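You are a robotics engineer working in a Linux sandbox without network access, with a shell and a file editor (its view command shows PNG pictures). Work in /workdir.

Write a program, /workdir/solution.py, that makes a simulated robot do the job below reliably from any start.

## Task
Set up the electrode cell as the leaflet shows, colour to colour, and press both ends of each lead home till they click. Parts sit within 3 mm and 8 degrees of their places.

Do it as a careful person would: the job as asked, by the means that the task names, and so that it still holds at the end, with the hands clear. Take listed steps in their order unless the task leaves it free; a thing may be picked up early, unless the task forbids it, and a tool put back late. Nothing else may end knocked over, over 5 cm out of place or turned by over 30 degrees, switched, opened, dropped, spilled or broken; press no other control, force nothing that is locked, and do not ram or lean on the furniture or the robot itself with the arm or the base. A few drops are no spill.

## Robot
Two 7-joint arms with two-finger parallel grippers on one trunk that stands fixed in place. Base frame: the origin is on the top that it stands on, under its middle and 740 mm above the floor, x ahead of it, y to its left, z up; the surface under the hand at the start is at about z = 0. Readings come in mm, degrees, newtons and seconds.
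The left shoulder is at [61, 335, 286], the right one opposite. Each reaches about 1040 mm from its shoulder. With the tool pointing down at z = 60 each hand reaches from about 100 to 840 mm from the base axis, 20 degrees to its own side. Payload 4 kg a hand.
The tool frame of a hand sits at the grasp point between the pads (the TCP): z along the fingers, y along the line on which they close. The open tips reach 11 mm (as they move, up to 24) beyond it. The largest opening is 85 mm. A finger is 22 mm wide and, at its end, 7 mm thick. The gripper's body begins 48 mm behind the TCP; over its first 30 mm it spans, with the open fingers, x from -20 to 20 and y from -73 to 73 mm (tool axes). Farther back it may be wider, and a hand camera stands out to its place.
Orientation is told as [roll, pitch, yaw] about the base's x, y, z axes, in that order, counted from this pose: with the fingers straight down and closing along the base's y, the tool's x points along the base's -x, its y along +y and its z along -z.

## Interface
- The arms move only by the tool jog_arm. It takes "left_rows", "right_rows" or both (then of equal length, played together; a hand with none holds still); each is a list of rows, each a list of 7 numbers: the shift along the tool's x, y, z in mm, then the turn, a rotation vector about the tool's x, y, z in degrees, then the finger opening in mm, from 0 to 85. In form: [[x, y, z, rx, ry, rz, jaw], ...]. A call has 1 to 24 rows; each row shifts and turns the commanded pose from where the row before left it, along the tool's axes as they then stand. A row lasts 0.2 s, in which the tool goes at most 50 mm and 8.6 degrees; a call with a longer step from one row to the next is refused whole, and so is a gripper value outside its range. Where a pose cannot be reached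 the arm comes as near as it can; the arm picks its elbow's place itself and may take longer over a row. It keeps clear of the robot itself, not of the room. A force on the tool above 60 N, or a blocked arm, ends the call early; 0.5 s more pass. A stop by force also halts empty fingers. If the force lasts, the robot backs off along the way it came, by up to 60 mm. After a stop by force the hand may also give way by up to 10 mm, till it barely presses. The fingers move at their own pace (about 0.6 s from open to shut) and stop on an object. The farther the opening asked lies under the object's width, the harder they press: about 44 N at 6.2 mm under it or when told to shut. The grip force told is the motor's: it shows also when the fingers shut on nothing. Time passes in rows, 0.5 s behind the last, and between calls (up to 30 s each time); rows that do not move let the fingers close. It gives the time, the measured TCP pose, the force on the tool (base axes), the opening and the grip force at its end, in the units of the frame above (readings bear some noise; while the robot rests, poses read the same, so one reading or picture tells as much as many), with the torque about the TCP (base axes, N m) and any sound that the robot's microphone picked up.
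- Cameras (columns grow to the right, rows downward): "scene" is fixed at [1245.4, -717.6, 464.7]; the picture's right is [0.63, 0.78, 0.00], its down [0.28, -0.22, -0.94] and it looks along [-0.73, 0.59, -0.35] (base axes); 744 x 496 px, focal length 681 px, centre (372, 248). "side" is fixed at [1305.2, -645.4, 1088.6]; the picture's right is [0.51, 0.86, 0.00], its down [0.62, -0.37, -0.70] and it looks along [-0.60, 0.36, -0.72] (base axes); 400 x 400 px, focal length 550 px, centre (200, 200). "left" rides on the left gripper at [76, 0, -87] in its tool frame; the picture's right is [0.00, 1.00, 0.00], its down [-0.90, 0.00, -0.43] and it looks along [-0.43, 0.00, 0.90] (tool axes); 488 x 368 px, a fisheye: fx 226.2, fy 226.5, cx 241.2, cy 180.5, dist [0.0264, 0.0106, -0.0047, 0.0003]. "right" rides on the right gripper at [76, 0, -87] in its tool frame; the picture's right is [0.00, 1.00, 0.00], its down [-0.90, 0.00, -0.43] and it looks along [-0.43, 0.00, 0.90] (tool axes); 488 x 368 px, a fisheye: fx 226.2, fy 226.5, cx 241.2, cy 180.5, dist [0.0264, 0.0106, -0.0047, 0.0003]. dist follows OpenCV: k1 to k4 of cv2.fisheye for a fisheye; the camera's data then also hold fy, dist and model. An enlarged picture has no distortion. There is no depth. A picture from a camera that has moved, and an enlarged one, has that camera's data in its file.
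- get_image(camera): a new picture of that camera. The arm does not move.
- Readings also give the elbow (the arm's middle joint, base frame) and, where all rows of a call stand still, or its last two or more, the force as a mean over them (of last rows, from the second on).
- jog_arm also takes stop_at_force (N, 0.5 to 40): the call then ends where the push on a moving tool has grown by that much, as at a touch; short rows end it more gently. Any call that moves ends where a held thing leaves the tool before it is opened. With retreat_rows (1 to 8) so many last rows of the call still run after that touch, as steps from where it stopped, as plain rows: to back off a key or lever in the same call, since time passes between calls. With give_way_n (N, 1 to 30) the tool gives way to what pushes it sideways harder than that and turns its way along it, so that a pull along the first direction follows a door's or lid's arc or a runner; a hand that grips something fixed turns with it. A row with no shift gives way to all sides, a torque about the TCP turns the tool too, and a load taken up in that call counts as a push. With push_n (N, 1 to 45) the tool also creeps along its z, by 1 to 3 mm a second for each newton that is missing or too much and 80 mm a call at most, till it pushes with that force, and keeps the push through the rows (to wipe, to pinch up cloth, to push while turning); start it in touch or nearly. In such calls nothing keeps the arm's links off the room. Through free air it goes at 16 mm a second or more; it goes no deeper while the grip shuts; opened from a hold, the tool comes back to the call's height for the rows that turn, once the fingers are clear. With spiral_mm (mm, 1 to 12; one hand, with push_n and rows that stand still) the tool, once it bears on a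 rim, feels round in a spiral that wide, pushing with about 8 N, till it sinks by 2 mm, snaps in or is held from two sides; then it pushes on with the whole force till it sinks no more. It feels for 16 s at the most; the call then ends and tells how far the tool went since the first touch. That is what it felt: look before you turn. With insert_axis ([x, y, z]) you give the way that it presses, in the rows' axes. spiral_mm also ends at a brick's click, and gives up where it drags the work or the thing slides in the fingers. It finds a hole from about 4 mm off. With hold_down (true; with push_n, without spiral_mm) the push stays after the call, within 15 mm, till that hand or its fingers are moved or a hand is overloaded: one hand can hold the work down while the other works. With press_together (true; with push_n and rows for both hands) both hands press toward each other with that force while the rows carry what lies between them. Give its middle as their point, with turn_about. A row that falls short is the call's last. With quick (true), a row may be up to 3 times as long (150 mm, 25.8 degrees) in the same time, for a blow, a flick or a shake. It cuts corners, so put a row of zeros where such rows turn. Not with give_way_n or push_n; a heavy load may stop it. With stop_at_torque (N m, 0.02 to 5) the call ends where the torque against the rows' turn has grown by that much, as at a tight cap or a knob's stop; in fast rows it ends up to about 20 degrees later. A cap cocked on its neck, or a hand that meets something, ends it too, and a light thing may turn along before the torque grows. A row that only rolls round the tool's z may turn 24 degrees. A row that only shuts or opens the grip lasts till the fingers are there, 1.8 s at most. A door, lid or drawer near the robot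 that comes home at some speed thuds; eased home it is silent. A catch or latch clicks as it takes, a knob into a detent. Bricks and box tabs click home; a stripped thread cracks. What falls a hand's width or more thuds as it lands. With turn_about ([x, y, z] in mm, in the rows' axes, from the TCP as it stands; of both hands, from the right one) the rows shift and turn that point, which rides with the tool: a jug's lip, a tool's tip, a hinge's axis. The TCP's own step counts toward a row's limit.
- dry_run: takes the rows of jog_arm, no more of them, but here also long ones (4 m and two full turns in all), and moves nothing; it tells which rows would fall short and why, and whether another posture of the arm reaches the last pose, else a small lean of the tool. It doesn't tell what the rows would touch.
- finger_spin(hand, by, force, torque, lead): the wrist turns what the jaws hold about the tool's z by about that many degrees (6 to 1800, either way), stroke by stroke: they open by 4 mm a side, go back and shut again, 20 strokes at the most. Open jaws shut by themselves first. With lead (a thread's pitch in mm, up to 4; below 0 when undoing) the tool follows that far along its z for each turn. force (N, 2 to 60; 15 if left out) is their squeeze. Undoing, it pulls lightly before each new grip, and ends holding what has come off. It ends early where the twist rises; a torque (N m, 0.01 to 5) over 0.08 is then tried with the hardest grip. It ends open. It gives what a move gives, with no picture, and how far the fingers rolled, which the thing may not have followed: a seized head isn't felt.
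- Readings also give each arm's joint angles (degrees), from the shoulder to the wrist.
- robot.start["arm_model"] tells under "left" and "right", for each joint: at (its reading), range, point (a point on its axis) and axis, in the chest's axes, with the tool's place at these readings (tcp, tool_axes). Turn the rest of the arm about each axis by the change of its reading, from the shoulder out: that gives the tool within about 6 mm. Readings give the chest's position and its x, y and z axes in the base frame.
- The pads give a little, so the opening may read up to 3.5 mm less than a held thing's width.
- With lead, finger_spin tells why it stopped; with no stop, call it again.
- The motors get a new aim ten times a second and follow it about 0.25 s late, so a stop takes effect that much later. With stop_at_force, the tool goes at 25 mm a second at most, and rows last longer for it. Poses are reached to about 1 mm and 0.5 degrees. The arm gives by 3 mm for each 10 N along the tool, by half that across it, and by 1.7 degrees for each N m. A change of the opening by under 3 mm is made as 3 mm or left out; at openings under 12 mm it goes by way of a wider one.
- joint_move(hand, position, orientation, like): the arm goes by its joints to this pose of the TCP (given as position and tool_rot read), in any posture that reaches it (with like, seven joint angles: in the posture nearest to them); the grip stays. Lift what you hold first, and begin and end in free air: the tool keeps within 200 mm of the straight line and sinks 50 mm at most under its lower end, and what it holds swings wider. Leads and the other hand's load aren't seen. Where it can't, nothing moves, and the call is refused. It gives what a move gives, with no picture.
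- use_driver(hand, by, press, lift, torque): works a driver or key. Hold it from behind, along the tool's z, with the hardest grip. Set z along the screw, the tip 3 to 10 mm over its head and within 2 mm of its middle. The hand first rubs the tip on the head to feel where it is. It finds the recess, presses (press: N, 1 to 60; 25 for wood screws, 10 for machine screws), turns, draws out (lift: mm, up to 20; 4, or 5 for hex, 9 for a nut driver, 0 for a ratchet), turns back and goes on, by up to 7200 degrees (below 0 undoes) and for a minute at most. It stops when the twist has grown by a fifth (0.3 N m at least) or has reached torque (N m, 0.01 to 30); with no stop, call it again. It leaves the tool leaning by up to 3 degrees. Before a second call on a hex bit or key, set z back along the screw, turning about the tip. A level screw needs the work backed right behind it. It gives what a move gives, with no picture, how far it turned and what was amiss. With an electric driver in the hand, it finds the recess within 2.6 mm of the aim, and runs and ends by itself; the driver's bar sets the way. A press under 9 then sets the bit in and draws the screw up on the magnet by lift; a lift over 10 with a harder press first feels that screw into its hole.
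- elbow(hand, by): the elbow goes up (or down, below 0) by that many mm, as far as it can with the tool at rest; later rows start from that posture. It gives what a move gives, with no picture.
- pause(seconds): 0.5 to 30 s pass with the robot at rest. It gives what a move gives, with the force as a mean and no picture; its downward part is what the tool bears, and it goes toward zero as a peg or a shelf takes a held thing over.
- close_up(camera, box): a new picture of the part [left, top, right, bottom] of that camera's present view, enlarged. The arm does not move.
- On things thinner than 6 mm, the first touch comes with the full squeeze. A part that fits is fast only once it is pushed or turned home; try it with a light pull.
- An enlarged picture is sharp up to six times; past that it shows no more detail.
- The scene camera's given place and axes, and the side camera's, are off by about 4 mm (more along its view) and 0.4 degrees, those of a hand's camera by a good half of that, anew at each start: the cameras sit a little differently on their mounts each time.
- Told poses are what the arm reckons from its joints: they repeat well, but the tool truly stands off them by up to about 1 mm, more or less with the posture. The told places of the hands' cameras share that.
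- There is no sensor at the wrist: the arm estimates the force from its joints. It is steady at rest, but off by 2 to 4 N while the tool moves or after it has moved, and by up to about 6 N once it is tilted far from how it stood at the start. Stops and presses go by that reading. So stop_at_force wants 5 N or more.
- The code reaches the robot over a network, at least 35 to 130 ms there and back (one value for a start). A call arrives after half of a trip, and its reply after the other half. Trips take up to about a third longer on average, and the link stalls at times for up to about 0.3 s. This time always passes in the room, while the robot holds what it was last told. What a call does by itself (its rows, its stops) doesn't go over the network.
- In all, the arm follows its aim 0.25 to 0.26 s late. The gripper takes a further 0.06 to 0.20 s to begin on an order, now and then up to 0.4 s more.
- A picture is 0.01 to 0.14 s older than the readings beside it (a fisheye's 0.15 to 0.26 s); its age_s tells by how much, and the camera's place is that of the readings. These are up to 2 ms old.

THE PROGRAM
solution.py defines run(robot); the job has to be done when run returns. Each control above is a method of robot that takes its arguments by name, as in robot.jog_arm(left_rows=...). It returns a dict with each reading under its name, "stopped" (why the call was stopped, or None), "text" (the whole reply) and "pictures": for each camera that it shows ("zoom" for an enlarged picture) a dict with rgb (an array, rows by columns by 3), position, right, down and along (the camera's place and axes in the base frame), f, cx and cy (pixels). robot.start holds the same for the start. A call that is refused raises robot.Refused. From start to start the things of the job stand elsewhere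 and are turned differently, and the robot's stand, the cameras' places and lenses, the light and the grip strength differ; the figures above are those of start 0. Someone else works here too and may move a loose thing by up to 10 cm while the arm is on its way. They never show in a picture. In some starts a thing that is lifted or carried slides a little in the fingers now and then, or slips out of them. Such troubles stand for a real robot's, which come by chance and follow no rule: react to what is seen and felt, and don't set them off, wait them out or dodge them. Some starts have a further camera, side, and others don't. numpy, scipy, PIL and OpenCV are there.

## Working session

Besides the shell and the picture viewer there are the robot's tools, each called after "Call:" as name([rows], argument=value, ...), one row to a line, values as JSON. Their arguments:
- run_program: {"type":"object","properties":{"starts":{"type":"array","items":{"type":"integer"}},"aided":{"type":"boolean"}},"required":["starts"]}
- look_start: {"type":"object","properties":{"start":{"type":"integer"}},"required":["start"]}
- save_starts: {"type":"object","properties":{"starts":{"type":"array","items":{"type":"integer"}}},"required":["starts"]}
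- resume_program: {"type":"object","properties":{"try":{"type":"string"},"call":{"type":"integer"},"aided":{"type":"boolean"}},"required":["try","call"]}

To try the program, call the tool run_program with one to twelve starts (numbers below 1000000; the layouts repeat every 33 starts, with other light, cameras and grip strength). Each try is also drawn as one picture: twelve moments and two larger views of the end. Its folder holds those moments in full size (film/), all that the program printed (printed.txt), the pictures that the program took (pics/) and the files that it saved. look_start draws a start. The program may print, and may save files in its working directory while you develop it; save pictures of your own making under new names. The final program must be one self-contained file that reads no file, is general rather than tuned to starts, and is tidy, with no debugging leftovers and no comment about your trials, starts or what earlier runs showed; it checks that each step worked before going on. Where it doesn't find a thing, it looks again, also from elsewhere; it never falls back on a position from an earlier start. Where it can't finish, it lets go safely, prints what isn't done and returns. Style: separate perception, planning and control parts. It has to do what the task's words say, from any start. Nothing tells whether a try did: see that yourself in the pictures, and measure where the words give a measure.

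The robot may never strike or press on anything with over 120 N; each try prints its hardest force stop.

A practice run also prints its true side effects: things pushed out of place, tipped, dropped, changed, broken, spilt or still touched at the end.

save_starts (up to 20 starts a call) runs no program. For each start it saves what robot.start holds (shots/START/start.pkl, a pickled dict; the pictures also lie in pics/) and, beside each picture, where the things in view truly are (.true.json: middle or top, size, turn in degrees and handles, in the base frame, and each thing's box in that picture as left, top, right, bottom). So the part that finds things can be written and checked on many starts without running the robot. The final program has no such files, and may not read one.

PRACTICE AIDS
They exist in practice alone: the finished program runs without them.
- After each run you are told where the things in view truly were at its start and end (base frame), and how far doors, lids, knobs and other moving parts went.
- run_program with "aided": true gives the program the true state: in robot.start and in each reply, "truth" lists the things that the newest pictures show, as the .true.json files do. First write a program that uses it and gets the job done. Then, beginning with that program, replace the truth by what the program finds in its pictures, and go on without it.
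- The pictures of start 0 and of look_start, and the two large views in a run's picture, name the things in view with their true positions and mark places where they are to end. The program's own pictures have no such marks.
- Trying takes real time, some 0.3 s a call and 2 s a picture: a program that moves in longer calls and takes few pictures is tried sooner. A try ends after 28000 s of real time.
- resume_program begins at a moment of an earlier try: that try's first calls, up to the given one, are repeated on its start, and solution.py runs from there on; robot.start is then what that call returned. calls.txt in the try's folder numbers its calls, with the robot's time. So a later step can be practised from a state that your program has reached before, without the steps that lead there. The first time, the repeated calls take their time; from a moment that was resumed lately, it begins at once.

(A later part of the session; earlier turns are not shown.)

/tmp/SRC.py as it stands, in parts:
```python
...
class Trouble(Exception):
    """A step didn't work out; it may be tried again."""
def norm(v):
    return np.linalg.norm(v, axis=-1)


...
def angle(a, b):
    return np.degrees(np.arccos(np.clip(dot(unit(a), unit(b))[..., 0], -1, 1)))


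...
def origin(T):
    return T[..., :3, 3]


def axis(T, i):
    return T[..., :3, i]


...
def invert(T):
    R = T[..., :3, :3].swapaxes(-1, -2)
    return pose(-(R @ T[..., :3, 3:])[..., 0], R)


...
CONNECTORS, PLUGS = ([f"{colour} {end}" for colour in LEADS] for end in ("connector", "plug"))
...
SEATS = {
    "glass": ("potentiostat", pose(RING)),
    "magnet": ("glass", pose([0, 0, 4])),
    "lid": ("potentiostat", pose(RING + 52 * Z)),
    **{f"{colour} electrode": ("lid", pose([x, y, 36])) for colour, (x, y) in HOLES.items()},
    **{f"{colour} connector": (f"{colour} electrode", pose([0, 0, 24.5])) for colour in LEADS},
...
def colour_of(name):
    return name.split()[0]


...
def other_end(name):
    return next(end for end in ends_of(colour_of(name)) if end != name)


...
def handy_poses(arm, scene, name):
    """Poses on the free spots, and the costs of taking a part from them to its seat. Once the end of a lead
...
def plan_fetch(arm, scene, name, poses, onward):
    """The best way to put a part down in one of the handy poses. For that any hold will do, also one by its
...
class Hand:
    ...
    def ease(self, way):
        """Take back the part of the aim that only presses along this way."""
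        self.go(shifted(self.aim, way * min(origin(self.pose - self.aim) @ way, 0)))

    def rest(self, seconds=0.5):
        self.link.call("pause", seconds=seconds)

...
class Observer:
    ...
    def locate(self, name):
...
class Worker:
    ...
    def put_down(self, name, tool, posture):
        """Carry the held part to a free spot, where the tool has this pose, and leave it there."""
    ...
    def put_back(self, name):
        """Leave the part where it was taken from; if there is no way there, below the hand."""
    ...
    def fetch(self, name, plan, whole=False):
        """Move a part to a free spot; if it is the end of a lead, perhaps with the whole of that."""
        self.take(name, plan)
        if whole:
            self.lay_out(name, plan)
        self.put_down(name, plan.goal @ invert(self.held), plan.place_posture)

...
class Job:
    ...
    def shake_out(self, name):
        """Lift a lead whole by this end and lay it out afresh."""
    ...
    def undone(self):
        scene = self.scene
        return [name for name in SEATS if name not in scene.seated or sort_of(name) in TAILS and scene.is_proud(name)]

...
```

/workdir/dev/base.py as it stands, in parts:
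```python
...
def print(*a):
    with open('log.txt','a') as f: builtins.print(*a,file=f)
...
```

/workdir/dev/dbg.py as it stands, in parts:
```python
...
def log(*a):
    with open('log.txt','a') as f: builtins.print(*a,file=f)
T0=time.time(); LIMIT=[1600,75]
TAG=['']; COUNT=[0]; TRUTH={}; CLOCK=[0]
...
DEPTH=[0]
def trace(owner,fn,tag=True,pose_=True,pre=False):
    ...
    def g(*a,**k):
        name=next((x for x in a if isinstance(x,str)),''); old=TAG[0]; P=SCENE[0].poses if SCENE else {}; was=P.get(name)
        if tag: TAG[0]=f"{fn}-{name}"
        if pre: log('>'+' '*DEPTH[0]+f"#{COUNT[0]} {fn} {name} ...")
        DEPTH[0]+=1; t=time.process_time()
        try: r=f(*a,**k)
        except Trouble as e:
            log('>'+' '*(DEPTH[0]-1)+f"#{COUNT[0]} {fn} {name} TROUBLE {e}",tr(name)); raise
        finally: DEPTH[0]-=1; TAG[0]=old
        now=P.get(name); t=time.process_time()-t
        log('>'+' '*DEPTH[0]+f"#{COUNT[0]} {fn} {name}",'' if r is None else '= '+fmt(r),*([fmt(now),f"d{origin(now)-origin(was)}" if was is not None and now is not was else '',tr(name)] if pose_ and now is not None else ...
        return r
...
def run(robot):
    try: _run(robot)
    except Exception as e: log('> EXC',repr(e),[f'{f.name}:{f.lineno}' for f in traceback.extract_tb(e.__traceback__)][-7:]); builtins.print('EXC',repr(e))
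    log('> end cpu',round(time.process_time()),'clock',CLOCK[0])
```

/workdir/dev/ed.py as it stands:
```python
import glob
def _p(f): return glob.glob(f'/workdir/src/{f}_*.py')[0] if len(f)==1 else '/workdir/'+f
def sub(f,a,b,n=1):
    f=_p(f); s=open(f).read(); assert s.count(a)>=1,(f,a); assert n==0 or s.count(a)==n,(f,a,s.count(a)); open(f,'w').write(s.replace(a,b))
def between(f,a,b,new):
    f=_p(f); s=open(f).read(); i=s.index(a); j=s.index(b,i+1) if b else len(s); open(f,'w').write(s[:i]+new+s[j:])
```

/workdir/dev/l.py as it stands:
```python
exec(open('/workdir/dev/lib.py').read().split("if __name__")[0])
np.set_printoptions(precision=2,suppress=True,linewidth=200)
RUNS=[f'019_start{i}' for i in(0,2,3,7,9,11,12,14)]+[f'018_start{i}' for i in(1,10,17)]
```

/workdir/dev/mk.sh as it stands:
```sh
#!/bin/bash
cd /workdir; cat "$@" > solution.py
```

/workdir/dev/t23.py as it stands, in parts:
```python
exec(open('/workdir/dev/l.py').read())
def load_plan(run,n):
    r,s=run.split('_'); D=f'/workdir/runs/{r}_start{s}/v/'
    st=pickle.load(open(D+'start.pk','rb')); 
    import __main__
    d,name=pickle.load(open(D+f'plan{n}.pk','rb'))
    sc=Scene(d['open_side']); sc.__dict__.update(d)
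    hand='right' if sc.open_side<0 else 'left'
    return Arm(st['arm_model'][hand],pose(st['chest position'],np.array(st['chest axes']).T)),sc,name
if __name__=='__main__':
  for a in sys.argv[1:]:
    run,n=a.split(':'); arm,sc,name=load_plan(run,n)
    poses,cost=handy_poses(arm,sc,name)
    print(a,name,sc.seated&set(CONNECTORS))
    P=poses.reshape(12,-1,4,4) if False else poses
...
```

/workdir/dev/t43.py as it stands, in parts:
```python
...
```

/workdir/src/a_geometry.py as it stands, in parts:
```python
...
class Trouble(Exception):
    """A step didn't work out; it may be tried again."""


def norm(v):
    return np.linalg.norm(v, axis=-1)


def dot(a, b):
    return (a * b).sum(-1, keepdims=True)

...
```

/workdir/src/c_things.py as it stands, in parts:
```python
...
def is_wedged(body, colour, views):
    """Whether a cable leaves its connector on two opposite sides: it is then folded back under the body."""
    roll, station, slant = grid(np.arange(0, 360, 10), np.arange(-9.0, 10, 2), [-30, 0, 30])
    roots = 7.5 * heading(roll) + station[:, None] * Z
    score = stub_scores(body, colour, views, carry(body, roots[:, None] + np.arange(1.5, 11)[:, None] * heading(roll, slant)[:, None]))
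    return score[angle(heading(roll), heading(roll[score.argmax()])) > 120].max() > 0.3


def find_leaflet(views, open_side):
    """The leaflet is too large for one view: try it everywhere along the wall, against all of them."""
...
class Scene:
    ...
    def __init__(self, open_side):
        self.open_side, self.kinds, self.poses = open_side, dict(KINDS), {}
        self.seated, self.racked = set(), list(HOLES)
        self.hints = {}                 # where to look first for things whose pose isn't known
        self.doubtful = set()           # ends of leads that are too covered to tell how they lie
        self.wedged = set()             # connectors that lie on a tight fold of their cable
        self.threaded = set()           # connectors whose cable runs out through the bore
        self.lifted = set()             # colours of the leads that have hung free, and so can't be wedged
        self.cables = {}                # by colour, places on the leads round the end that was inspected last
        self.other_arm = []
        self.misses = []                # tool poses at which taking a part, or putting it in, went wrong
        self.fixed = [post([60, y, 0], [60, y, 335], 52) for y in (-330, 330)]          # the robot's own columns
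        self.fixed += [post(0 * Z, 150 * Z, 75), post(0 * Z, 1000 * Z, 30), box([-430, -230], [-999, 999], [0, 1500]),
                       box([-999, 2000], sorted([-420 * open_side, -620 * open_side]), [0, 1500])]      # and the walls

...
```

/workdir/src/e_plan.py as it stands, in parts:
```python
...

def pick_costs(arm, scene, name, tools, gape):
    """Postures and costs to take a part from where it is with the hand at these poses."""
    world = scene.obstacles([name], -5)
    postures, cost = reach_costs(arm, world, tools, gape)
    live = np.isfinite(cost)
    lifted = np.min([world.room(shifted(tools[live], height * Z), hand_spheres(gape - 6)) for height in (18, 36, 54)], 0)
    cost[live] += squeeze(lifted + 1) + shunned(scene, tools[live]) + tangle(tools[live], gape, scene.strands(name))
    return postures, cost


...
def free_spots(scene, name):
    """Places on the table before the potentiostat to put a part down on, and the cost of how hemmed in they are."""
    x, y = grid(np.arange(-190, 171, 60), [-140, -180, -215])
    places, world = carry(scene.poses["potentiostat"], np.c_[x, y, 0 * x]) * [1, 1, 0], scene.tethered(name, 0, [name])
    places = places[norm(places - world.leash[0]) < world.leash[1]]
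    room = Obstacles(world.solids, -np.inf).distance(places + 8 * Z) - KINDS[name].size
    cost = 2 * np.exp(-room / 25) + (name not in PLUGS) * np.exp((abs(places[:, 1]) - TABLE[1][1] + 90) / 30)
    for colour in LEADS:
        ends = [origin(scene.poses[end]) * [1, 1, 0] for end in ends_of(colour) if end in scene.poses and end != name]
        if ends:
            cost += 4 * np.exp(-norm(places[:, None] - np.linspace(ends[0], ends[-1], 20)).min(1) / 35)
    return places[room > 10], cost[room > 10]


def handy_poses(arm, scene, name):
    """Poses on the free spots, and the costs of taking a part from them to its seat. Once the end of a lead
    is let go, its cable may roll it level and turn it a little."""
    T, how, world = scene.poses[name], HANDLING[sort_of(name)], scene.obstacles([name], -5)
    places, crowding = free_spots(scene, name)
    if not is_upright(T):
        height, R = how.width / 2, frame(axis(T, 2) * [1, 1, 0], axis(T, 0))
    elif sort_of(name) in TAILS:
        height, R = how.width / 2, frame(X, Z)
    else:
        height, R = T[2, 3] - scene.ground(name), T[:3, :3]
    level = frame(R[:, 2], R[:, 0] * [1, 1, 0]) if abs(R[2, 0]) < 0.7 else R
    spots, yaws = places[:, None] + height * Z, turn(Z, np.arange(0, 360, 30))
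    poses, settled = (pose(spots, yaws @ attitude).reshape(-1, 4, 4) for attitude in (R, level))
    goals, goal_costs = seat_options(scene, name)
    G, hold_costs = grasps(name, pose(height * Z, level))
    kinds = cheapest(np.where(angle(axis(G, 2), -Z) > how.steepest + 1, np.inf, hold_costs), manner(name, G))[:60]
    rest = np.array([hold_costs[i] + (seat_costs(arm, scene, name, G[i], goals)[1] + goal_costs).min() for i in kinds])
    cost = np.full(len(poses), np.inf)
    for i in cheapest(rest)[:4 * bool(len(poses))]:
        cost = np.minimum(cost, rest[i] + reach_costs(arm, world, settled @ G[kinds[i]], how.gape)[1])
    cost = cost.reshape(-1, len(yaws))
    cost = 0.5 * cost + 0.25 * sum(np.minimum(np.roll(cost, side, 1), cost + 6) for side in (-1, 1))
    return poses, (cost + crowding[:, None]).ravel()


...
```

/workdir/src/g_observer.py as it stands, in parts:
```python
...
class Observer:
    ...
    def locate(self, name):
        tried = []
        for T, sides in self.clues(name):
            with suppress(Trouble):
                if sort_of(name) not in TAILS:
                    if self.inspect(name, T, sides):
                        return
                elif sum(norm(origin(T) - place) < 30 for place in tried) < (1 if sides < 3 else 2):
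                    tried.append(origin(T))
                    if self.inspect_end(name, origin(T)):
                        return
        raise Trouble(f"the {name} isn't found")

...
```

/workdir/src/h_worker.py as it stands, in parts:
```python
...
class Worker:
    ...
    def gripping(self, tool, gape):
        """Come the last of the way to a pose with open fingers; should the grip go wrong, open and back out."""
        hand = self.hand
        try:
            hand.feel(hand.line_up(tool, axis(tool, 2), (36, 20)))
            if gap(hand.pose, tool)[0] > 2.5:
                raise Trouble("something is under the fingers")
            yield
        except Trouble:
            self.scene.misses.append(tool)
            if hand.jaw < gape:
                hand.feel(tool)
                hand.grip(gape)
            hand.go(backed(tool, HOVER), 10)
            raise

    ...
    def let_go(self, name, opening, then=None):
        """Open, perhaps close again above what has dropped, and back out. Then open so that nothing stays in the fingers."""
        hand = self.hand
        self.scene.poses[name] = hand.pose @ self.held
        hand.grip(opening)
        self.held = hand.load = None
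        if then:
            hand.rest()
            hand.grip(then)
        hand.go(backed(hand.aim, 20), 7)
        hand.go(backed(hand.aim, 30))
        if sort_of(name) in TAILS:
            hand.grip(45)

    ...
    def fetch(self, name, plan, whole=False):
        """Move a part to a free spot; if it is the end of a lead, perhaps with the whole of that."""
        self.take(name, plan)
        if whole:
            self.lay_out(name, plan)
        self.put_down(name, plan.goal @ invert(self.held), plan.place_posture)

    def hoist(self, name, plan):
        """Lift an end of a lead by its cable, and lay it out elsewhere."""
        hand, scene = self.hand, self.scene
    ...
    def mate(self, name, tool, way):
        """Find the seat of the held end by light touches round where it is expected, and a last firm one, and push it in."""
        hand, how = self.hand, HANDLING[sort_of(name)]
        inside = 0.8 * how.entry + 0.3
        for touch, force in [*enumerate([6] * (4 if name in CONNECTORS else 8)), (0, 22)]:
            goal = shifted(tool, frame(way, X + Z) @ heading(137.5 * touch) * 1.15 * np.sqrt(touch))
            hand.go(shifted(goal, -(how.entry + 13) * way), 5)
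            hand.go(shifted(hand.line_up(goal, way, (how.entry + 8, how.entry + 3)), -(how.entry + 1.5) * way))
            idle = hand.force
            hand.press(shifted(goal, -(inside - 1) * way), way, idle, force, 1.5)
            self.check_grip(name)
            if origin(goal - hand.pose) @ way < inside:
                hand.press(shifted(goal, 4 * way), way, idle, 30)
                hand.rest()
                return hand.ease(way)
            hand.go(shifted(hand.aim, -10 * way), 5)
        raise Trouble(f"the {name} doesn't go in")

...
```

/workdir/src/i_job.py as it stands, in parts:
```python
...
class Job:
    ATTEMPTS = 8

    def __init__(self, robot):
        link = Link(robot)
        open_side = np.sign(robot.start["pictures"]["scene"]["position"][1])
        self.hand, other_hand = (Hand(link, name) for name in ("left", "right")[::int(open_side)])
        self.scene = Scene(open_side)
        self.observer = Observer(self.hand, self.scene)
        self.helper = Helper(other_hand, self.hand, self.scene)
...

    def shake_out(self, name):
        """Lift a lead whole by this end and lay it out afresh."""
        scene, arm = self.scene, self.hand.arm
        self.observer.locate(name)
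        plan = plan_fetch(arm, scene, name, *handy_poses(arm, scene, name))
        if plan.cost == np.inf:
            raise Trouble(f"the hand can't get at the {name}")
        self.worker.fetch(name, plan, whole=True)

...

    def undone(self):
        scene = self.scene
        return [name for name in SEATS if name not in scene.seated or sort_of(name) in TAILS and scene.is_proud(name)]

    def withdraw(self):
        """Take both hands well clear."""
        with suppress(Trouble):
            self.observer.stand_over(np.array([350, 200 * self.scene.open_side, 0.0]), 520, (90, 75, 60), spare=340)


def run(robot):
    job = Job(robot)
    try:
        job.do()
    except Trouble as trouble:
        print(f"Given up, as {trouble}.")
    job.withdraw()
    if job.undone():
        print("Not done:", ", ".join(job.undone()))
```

```bash
cd /workdir; python3 dev/t43.py 2>&1 | grep 104 | cut -c1-200; python3 - <<'EOF'
exec(open('/workdir/dev/ed.py').read())
sub('c','''.max() > 0.3


def find_leaflet''','''.max() > 0.12


def find_leaflet''')
sub('c','it is then folded back under the body.','it is then folded back and jammed in the body.')
sub('c','connectors that lie on a tight fold of their cable','connectors that are jammed on a tight fold of their cable')
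sub('a','''    """A step didn't work out; it may be tried again."""
''','''    """A step didn't work out; it may be tried again."""


class Beyond(Trouble):
    """A thing is out of sight or out of reach where it lies."""


SETBACKS = (Trouble, ValueError, LookupError, cv2.error)        # the others come of a picture too poor to work with
''')
sub('g','''        raise Trouble(f"the {name} isn't found")''','''        raise Beyond(f"the {name} isn't found")''')
sub('c','''        self.misses = [] ''','''        self.laid = []                  # names of parts and the poses that they were moved to
        self.misses = [] ''')
sub('e','''        if ends:
            cost += 4 * np.exp(-norm(places[:, None] - np.linspace(ends[0], ends[-1], 20)).min(1) / 35)
''','''        if ends:
            cost += 4 * np.exp(-norm(places[:, None] - np.linspace(ends[0], ends[-1], 20)).min(1) / 35)
        if colour != colour_of(name) and colour in scene.cables:
            cost += 4 * np.exp(-norm(places[:, None] - scene.cables[colour][:, :3]).min(1, initial=np.inf) / 25)
    cost += sum(3 * np.exp(-(norm(places - origin(T)) / 50) ** 2) for part, T in scene.laid if part == name)
''')
sub('e','''    return poses, (cost + crowding[:, None]).ravel()''','''    again = sum(2 * np.exp(-(angle(axis(poses, 2), axis(T, 2)) / 30) ** 2) for part, T in scene.laid if part == name)
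    return poses, (cost + crowding[:, None]).ravel() + again''')
sub('h','''        self.put_down(name, plan.goal @ invert(self.held), plan.place_posture)
''','''        self.put_down(name, plan.goal @ invert(self.held), plan.place_posture)
        if not whole:
            self.scene.laid.append((name, plan.goal))
''')
sub('h','''                hand.rest()
                return hand.ease(way)
''','''                hand.rest()
                if name in PLUGS and hand.link.clicks == clicks:        # a loop of cable may have got in between
                    break
                return hand.ease(way)
''')
sub('h','''        inside = 0.8 * how.entry + 0.3
''','''        inside, clicks = 0.8 * how.entry + 0.3, hand.link.clicks
''')
between('i','    def shake_out','    def pick','''    def shake_out(self, colour):
        """Lift a lead whole by its plug and lay it out afresh, if that can be done."""
        scene, arm, name = self.scene, self.hand.arm, f"{colour} plug"
        try:
            self.observer.locate(name)
            plan = plan_fetch(arm, scene, name, *handy_poses(arm, scene, name))
            if plan.cost < np.inf:
                self.worker.fetch(name, plan, whole=True)
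        except SETBACKS:
            self.worker.put_back(name)

    def unwedge(self):
        """A connector that is jammed on a fold of its cable springs away at a touch, unless its lead is held."""
        for _ in range(4):
            for name in CONNECTORS:
                with suppress(*SETBACKS):
                    self.observer.locate(name)
            if not self.scene.wedged:
                return
            self.shake_out(colour_of(min(self.scene.wedged)))

''')
sub('i','''            raise Trouble(f"the hand can't get at the {name}")''','''            raise Beyond(f"the hand can't get at the {name}")''')
sub('i','''            except Trouble:
                self.worker.put_back(name)
                failures[name] += 1
                if failures[name] == self.ATTEMPTS:
                    raise
''','''            except SETBACKS as setback:
                self.worker.put_back(name)
                failures[name] += 1
                if failures[name] == self.ATTEMPTS:
                    raise
                if isinstance(setback, Beyond) and name in CONNECTORS and other_end(name) not in self.scene.seated:
                    self.shake_out(colour_of(name))
''')
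sub('i','ATTEMPTS = 8','ATTEMPTS = 10')
between('i','    def undone','    def withdraw','''    def undone(self):
        return [name for name in SEATS if name not in self.scene.seated]

''')
sub('i','''    except Trouble as trouble:
        print(f"Given up, as {trouble}.")''','''    except SETBACKS as setback:
        print(f"Given up: {setback}.")''')
EOF
grep -n "scene.cables\b\|self.cables" src/*.py | cut -c1-170; sed -n 80,135p dev/dbg.py | cut -c1-220
```

```text
055_start104 route390.pk right [ 305. -327.  340.] [468. -86. 173.] [[356, -324, 357], [442, -316, 416], [498, -296, 467], [535, -249, 481], [553, -180, 431], [534, -116, 312], [468, -86, 200]] 0.3s
055_start72 route336.pk right [ 532. -327.  350.] [ 549. -104.  173.] [[549, -104, 200]] 0.1s
055_start93 route164.pk right [ -18. -195.   71.] [ 370. -104.  366.] [[-2, -215, 135], [17, -222, 171], [36, -207, 199], [74, -173, 229], [147, -133, 268], [260, -108, 323], [370, -104, 366]] 0.2s
src/c_things.py:216:        self.cables = {}                # by colour, places on the leads round the end that was inspected last
src/c_things.py:288:        own, touch = self.cables[colour_of(name)], 12 if self.wedged else 1
src/c_things.py:291:                *((self.cables[colour], 60 if f"{colour} connector" in self.seated else 14, touch)
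src/c_things.py:308:        thick = self.cables[colour]
src/e_plan.py:237:        if colour != colour_of(name) and colour in scene.cables:
src/e_plan.py:238:            cost += 4 * np.exp(-norm(places[:, None] - scene.cables[colour][:, :3]).min(1, initial=np.inf) / 25)
src/e_plan.py:328:    own = scene.cables[colour_of(name)]
src/g_observer.py:169:            scene.cables = {colour: coloured_places(colour, self.end_views) for colour in LEADS}
    setattr(owner,fn,g) if owner else globals().__setitem__(fn,g)
for fn in('inspect','inspect_end','inspect_cord','sight','align_scene_camera','refine','in_hand','survey','calibrate','check','find_sockets'):
    if hasattr(Observer,fn): trace(Observer,fn)
for fn in('take','insert','let_go','put_down','drag','press_home','fetch','hoist','lay_out','tether'):
    if hasattr(Worker,fn): trace(Worker,fn,pose_=fn=='let_go')
for fn in('attempt',):
    if hasattr(Job,fn): trace(Job,fn,pose_=False)
trace(Helper,'park',False,False); trace(Hand,'hold_down',False,False)
for fn in('plan_install','plan_fetch','plan_hoist','plan_nudge','find_leaflet'):
    if fn in globals(): trace(None,fn,False,False)
_sk=Observer.sketch
def sk(self,names,*a,**k):
    _sk(self,names,*a,**k)
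    for n in names: log('> sketch',n,fmt(self.scene.poses.get(n)),tr(n))
Observer.sketch=sk
_fit=fit
def fit(*a,**k):
    r=_fit(*a,**k)
    if traceback.extract_stack(limit=2)[0].name not in('best_fit','<genexpr>','<listcomp>','calibrate'): log(f'>      share {r[1]:.2f}')
    return r
_lu=Hand.line_up
def lu(self,goal,way,d):
    a=_lu(self,goal,way,d); e=origin(self.pose-goal); GOAL[0]=goal; return a
Hand.line_up=lu
GOAL=[None]; CURVE=[]
_pr=Hand.press
def pr(self,goal,way,idle,*a):
    g=self.go; cur=[]
    def note(): F=self.force-idle; cur.append(f"{origin(goal-self.pose)@way:.1f}:{-F@way:.0f}"+(f"/{norm(F-way*(F@way)):.0f}" if norm(F-way*(F@way))>4 else '')+('!' if 'heard' in self.link.reply['text'] else ''))
    def go(*a,**k): r=g(*a,**k); note(); return r
    note(); self.go=go; e=origin(self.pose-goal)
    try: r=_pr(self,goal,way,idle,*a)
    finally: del self.go
    log('>     press',e-way*(e@way),' '.join(cur[-9:])); return r
Hand.press=pr
_sp=SceneCamera.picture
def sp(self,target,radius):
    c=self.link.close_up; got=[]; self.link.close_up=lambda *a:(got.append(c(*a)),got[0])[1]
    try: v=_sp(self,target,radius)
    finally: del self.link.close_up
    r=got[0]; pic={k:x for k,x in r.items() if k!='rgb'}; pic['png']=cv2.imencode('.png',r['rgb'][...,::-1],[cv2.IMWRITE_PNG_COMPRESSION,1])[1]; W=WORKER[0]; t=W.hand.pose
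    pickle.dump(dict(pic=pic,hand='scene',tool=t,opening=W.hand.opening,correction=invert(t)@self.correction@t,cast=self.cast,truth=dict(TRUTH),clock=CLOCK[0],poses=dict(SCENE[0].poses),seated=set(SCENE[0].seated),held=W
    return v
SceneCamera.picture=sp
_si=Observer.sight
def si(self,name,held,helper):
    r=_si(self,name,held,helper); t=TRUTH.get(name); h=TRUTH.get(SEATS[name][0]); P=self.hand.pose@r
    s=f">   sight moved {origin(r-held)} {gap(r,held)[1]:.0f}deg"
    if t and h and name in CONNECTORS:
        e=origin(P-self.scene.seat(name))[:2]-(np.array(t['centre'])-3.5*heading(t['yaw'])-h['centre'])[:2]; s+=f" err {e} true tilt {t['tilt']} believed {angle(axis(P,2),Z):.0f}"
    log(s); return r
Observer.sight=si
_fe=Scene.find_ends
def fe(self,*a):
    r=_fe(self,*a); log('>      ends',r,self.doubtful or '',*(['WEDGED',self.wedged] if self.wedged else []),[len(x) for x in self.cables.values()]); return r
Scene.find_ends=fe
```

```bash
cd /workdir; python3 - <<'EOF'
exec(open('/workdir/dev/ed.py').read())
sub('dev/dbg.py','''        finally: DEPTH[0]-=1; TAG[0]=old''','''        except Exception as e:
            log('>'+' '*(DEPTH[0]-1)+f"#{COUNT[0]} {fn} {name} EXC {e!r}",[f'{f.name}:{f.lineno}' for f in traceback.extract_tb(e.__traceback__)][-4:]); raise
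        finally: DEPTH[0]-=1; TAG[0]=old''')
sub('dev/dbg.py',"for fn in('attempt',):","trace(Helper,'unthread',False,False)\nfor fn in('attempt','shake_out'):")
sub('dev/dbg.py',"*(['WEDGED',self.wedged] if self.wedged else []),","*(['WEDGED',self.wedged] if self.wedged else []),*(['THREADED',self.threaded] if self.threaded else []),")
sub('dev/dbg.py',"LIMIT=[1600,75]","LIMIT=[1700,75]")
EOF
cat > /tmp/chk.py <<'EOF'
exec(open('/workdir/dev/t23.py').read().split("if __name__")[0])
arm,sc,name=load_plan('055_86',663); 
for k in range(4):
    f=plan_fetch(arm,sc,name,*handy_poses(arm,sc,name)); print(round(f.cost,1),origin(f.goal),axis(f.goal,2)); sc.laid.append((name,f.goal))
arm,sc,name=load_plan('055_76',615); 
for k in range(4):
    f=plan_fetch(arm,sc,name,*handy_poses(arm,sc,name)); print(round(f.cost,1),origin(f.goal),axis(f.goal,2)); sc.laid.append((name,f.goal))
EOF
python3 /tmp/chk.py; dev/mk.sh src/*.py dev/dbg.py; python3 -c "import ast;ast.parse(open('solution.py').read())"; df -h /workdir | tail -1
```

```text
5.1 [ 751.02 -297.67    7.5 ] [-0.41  0.91  0.  ]
7.1 [ 691.02 -297.67    7.5 ] [0.11 0.99 0.  ]
7.2 [ 751.02 -257.67    7.5 ] [-0.81  0.59  0.  ]
7.6 [ 511.02 -332.69    7.5 ] [0.59 0.81 0.  ]
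8.6 [ 739.63 -257.43    7.5 ] [-0.78 -0.62  0.  ]
9.4 [ 799.71 -297.32    7.5 ] [-0.99 -0.15  0.  ]
11.6 [ 679.63 -257.55    7.5 ] [-0.36 -0.93  0.  ]
10.1 [ 439.71 -298.      7.5 ] [ 0.62 -0.78  0.  ]
/dev/vda        252G   12G   70G  14% /
```

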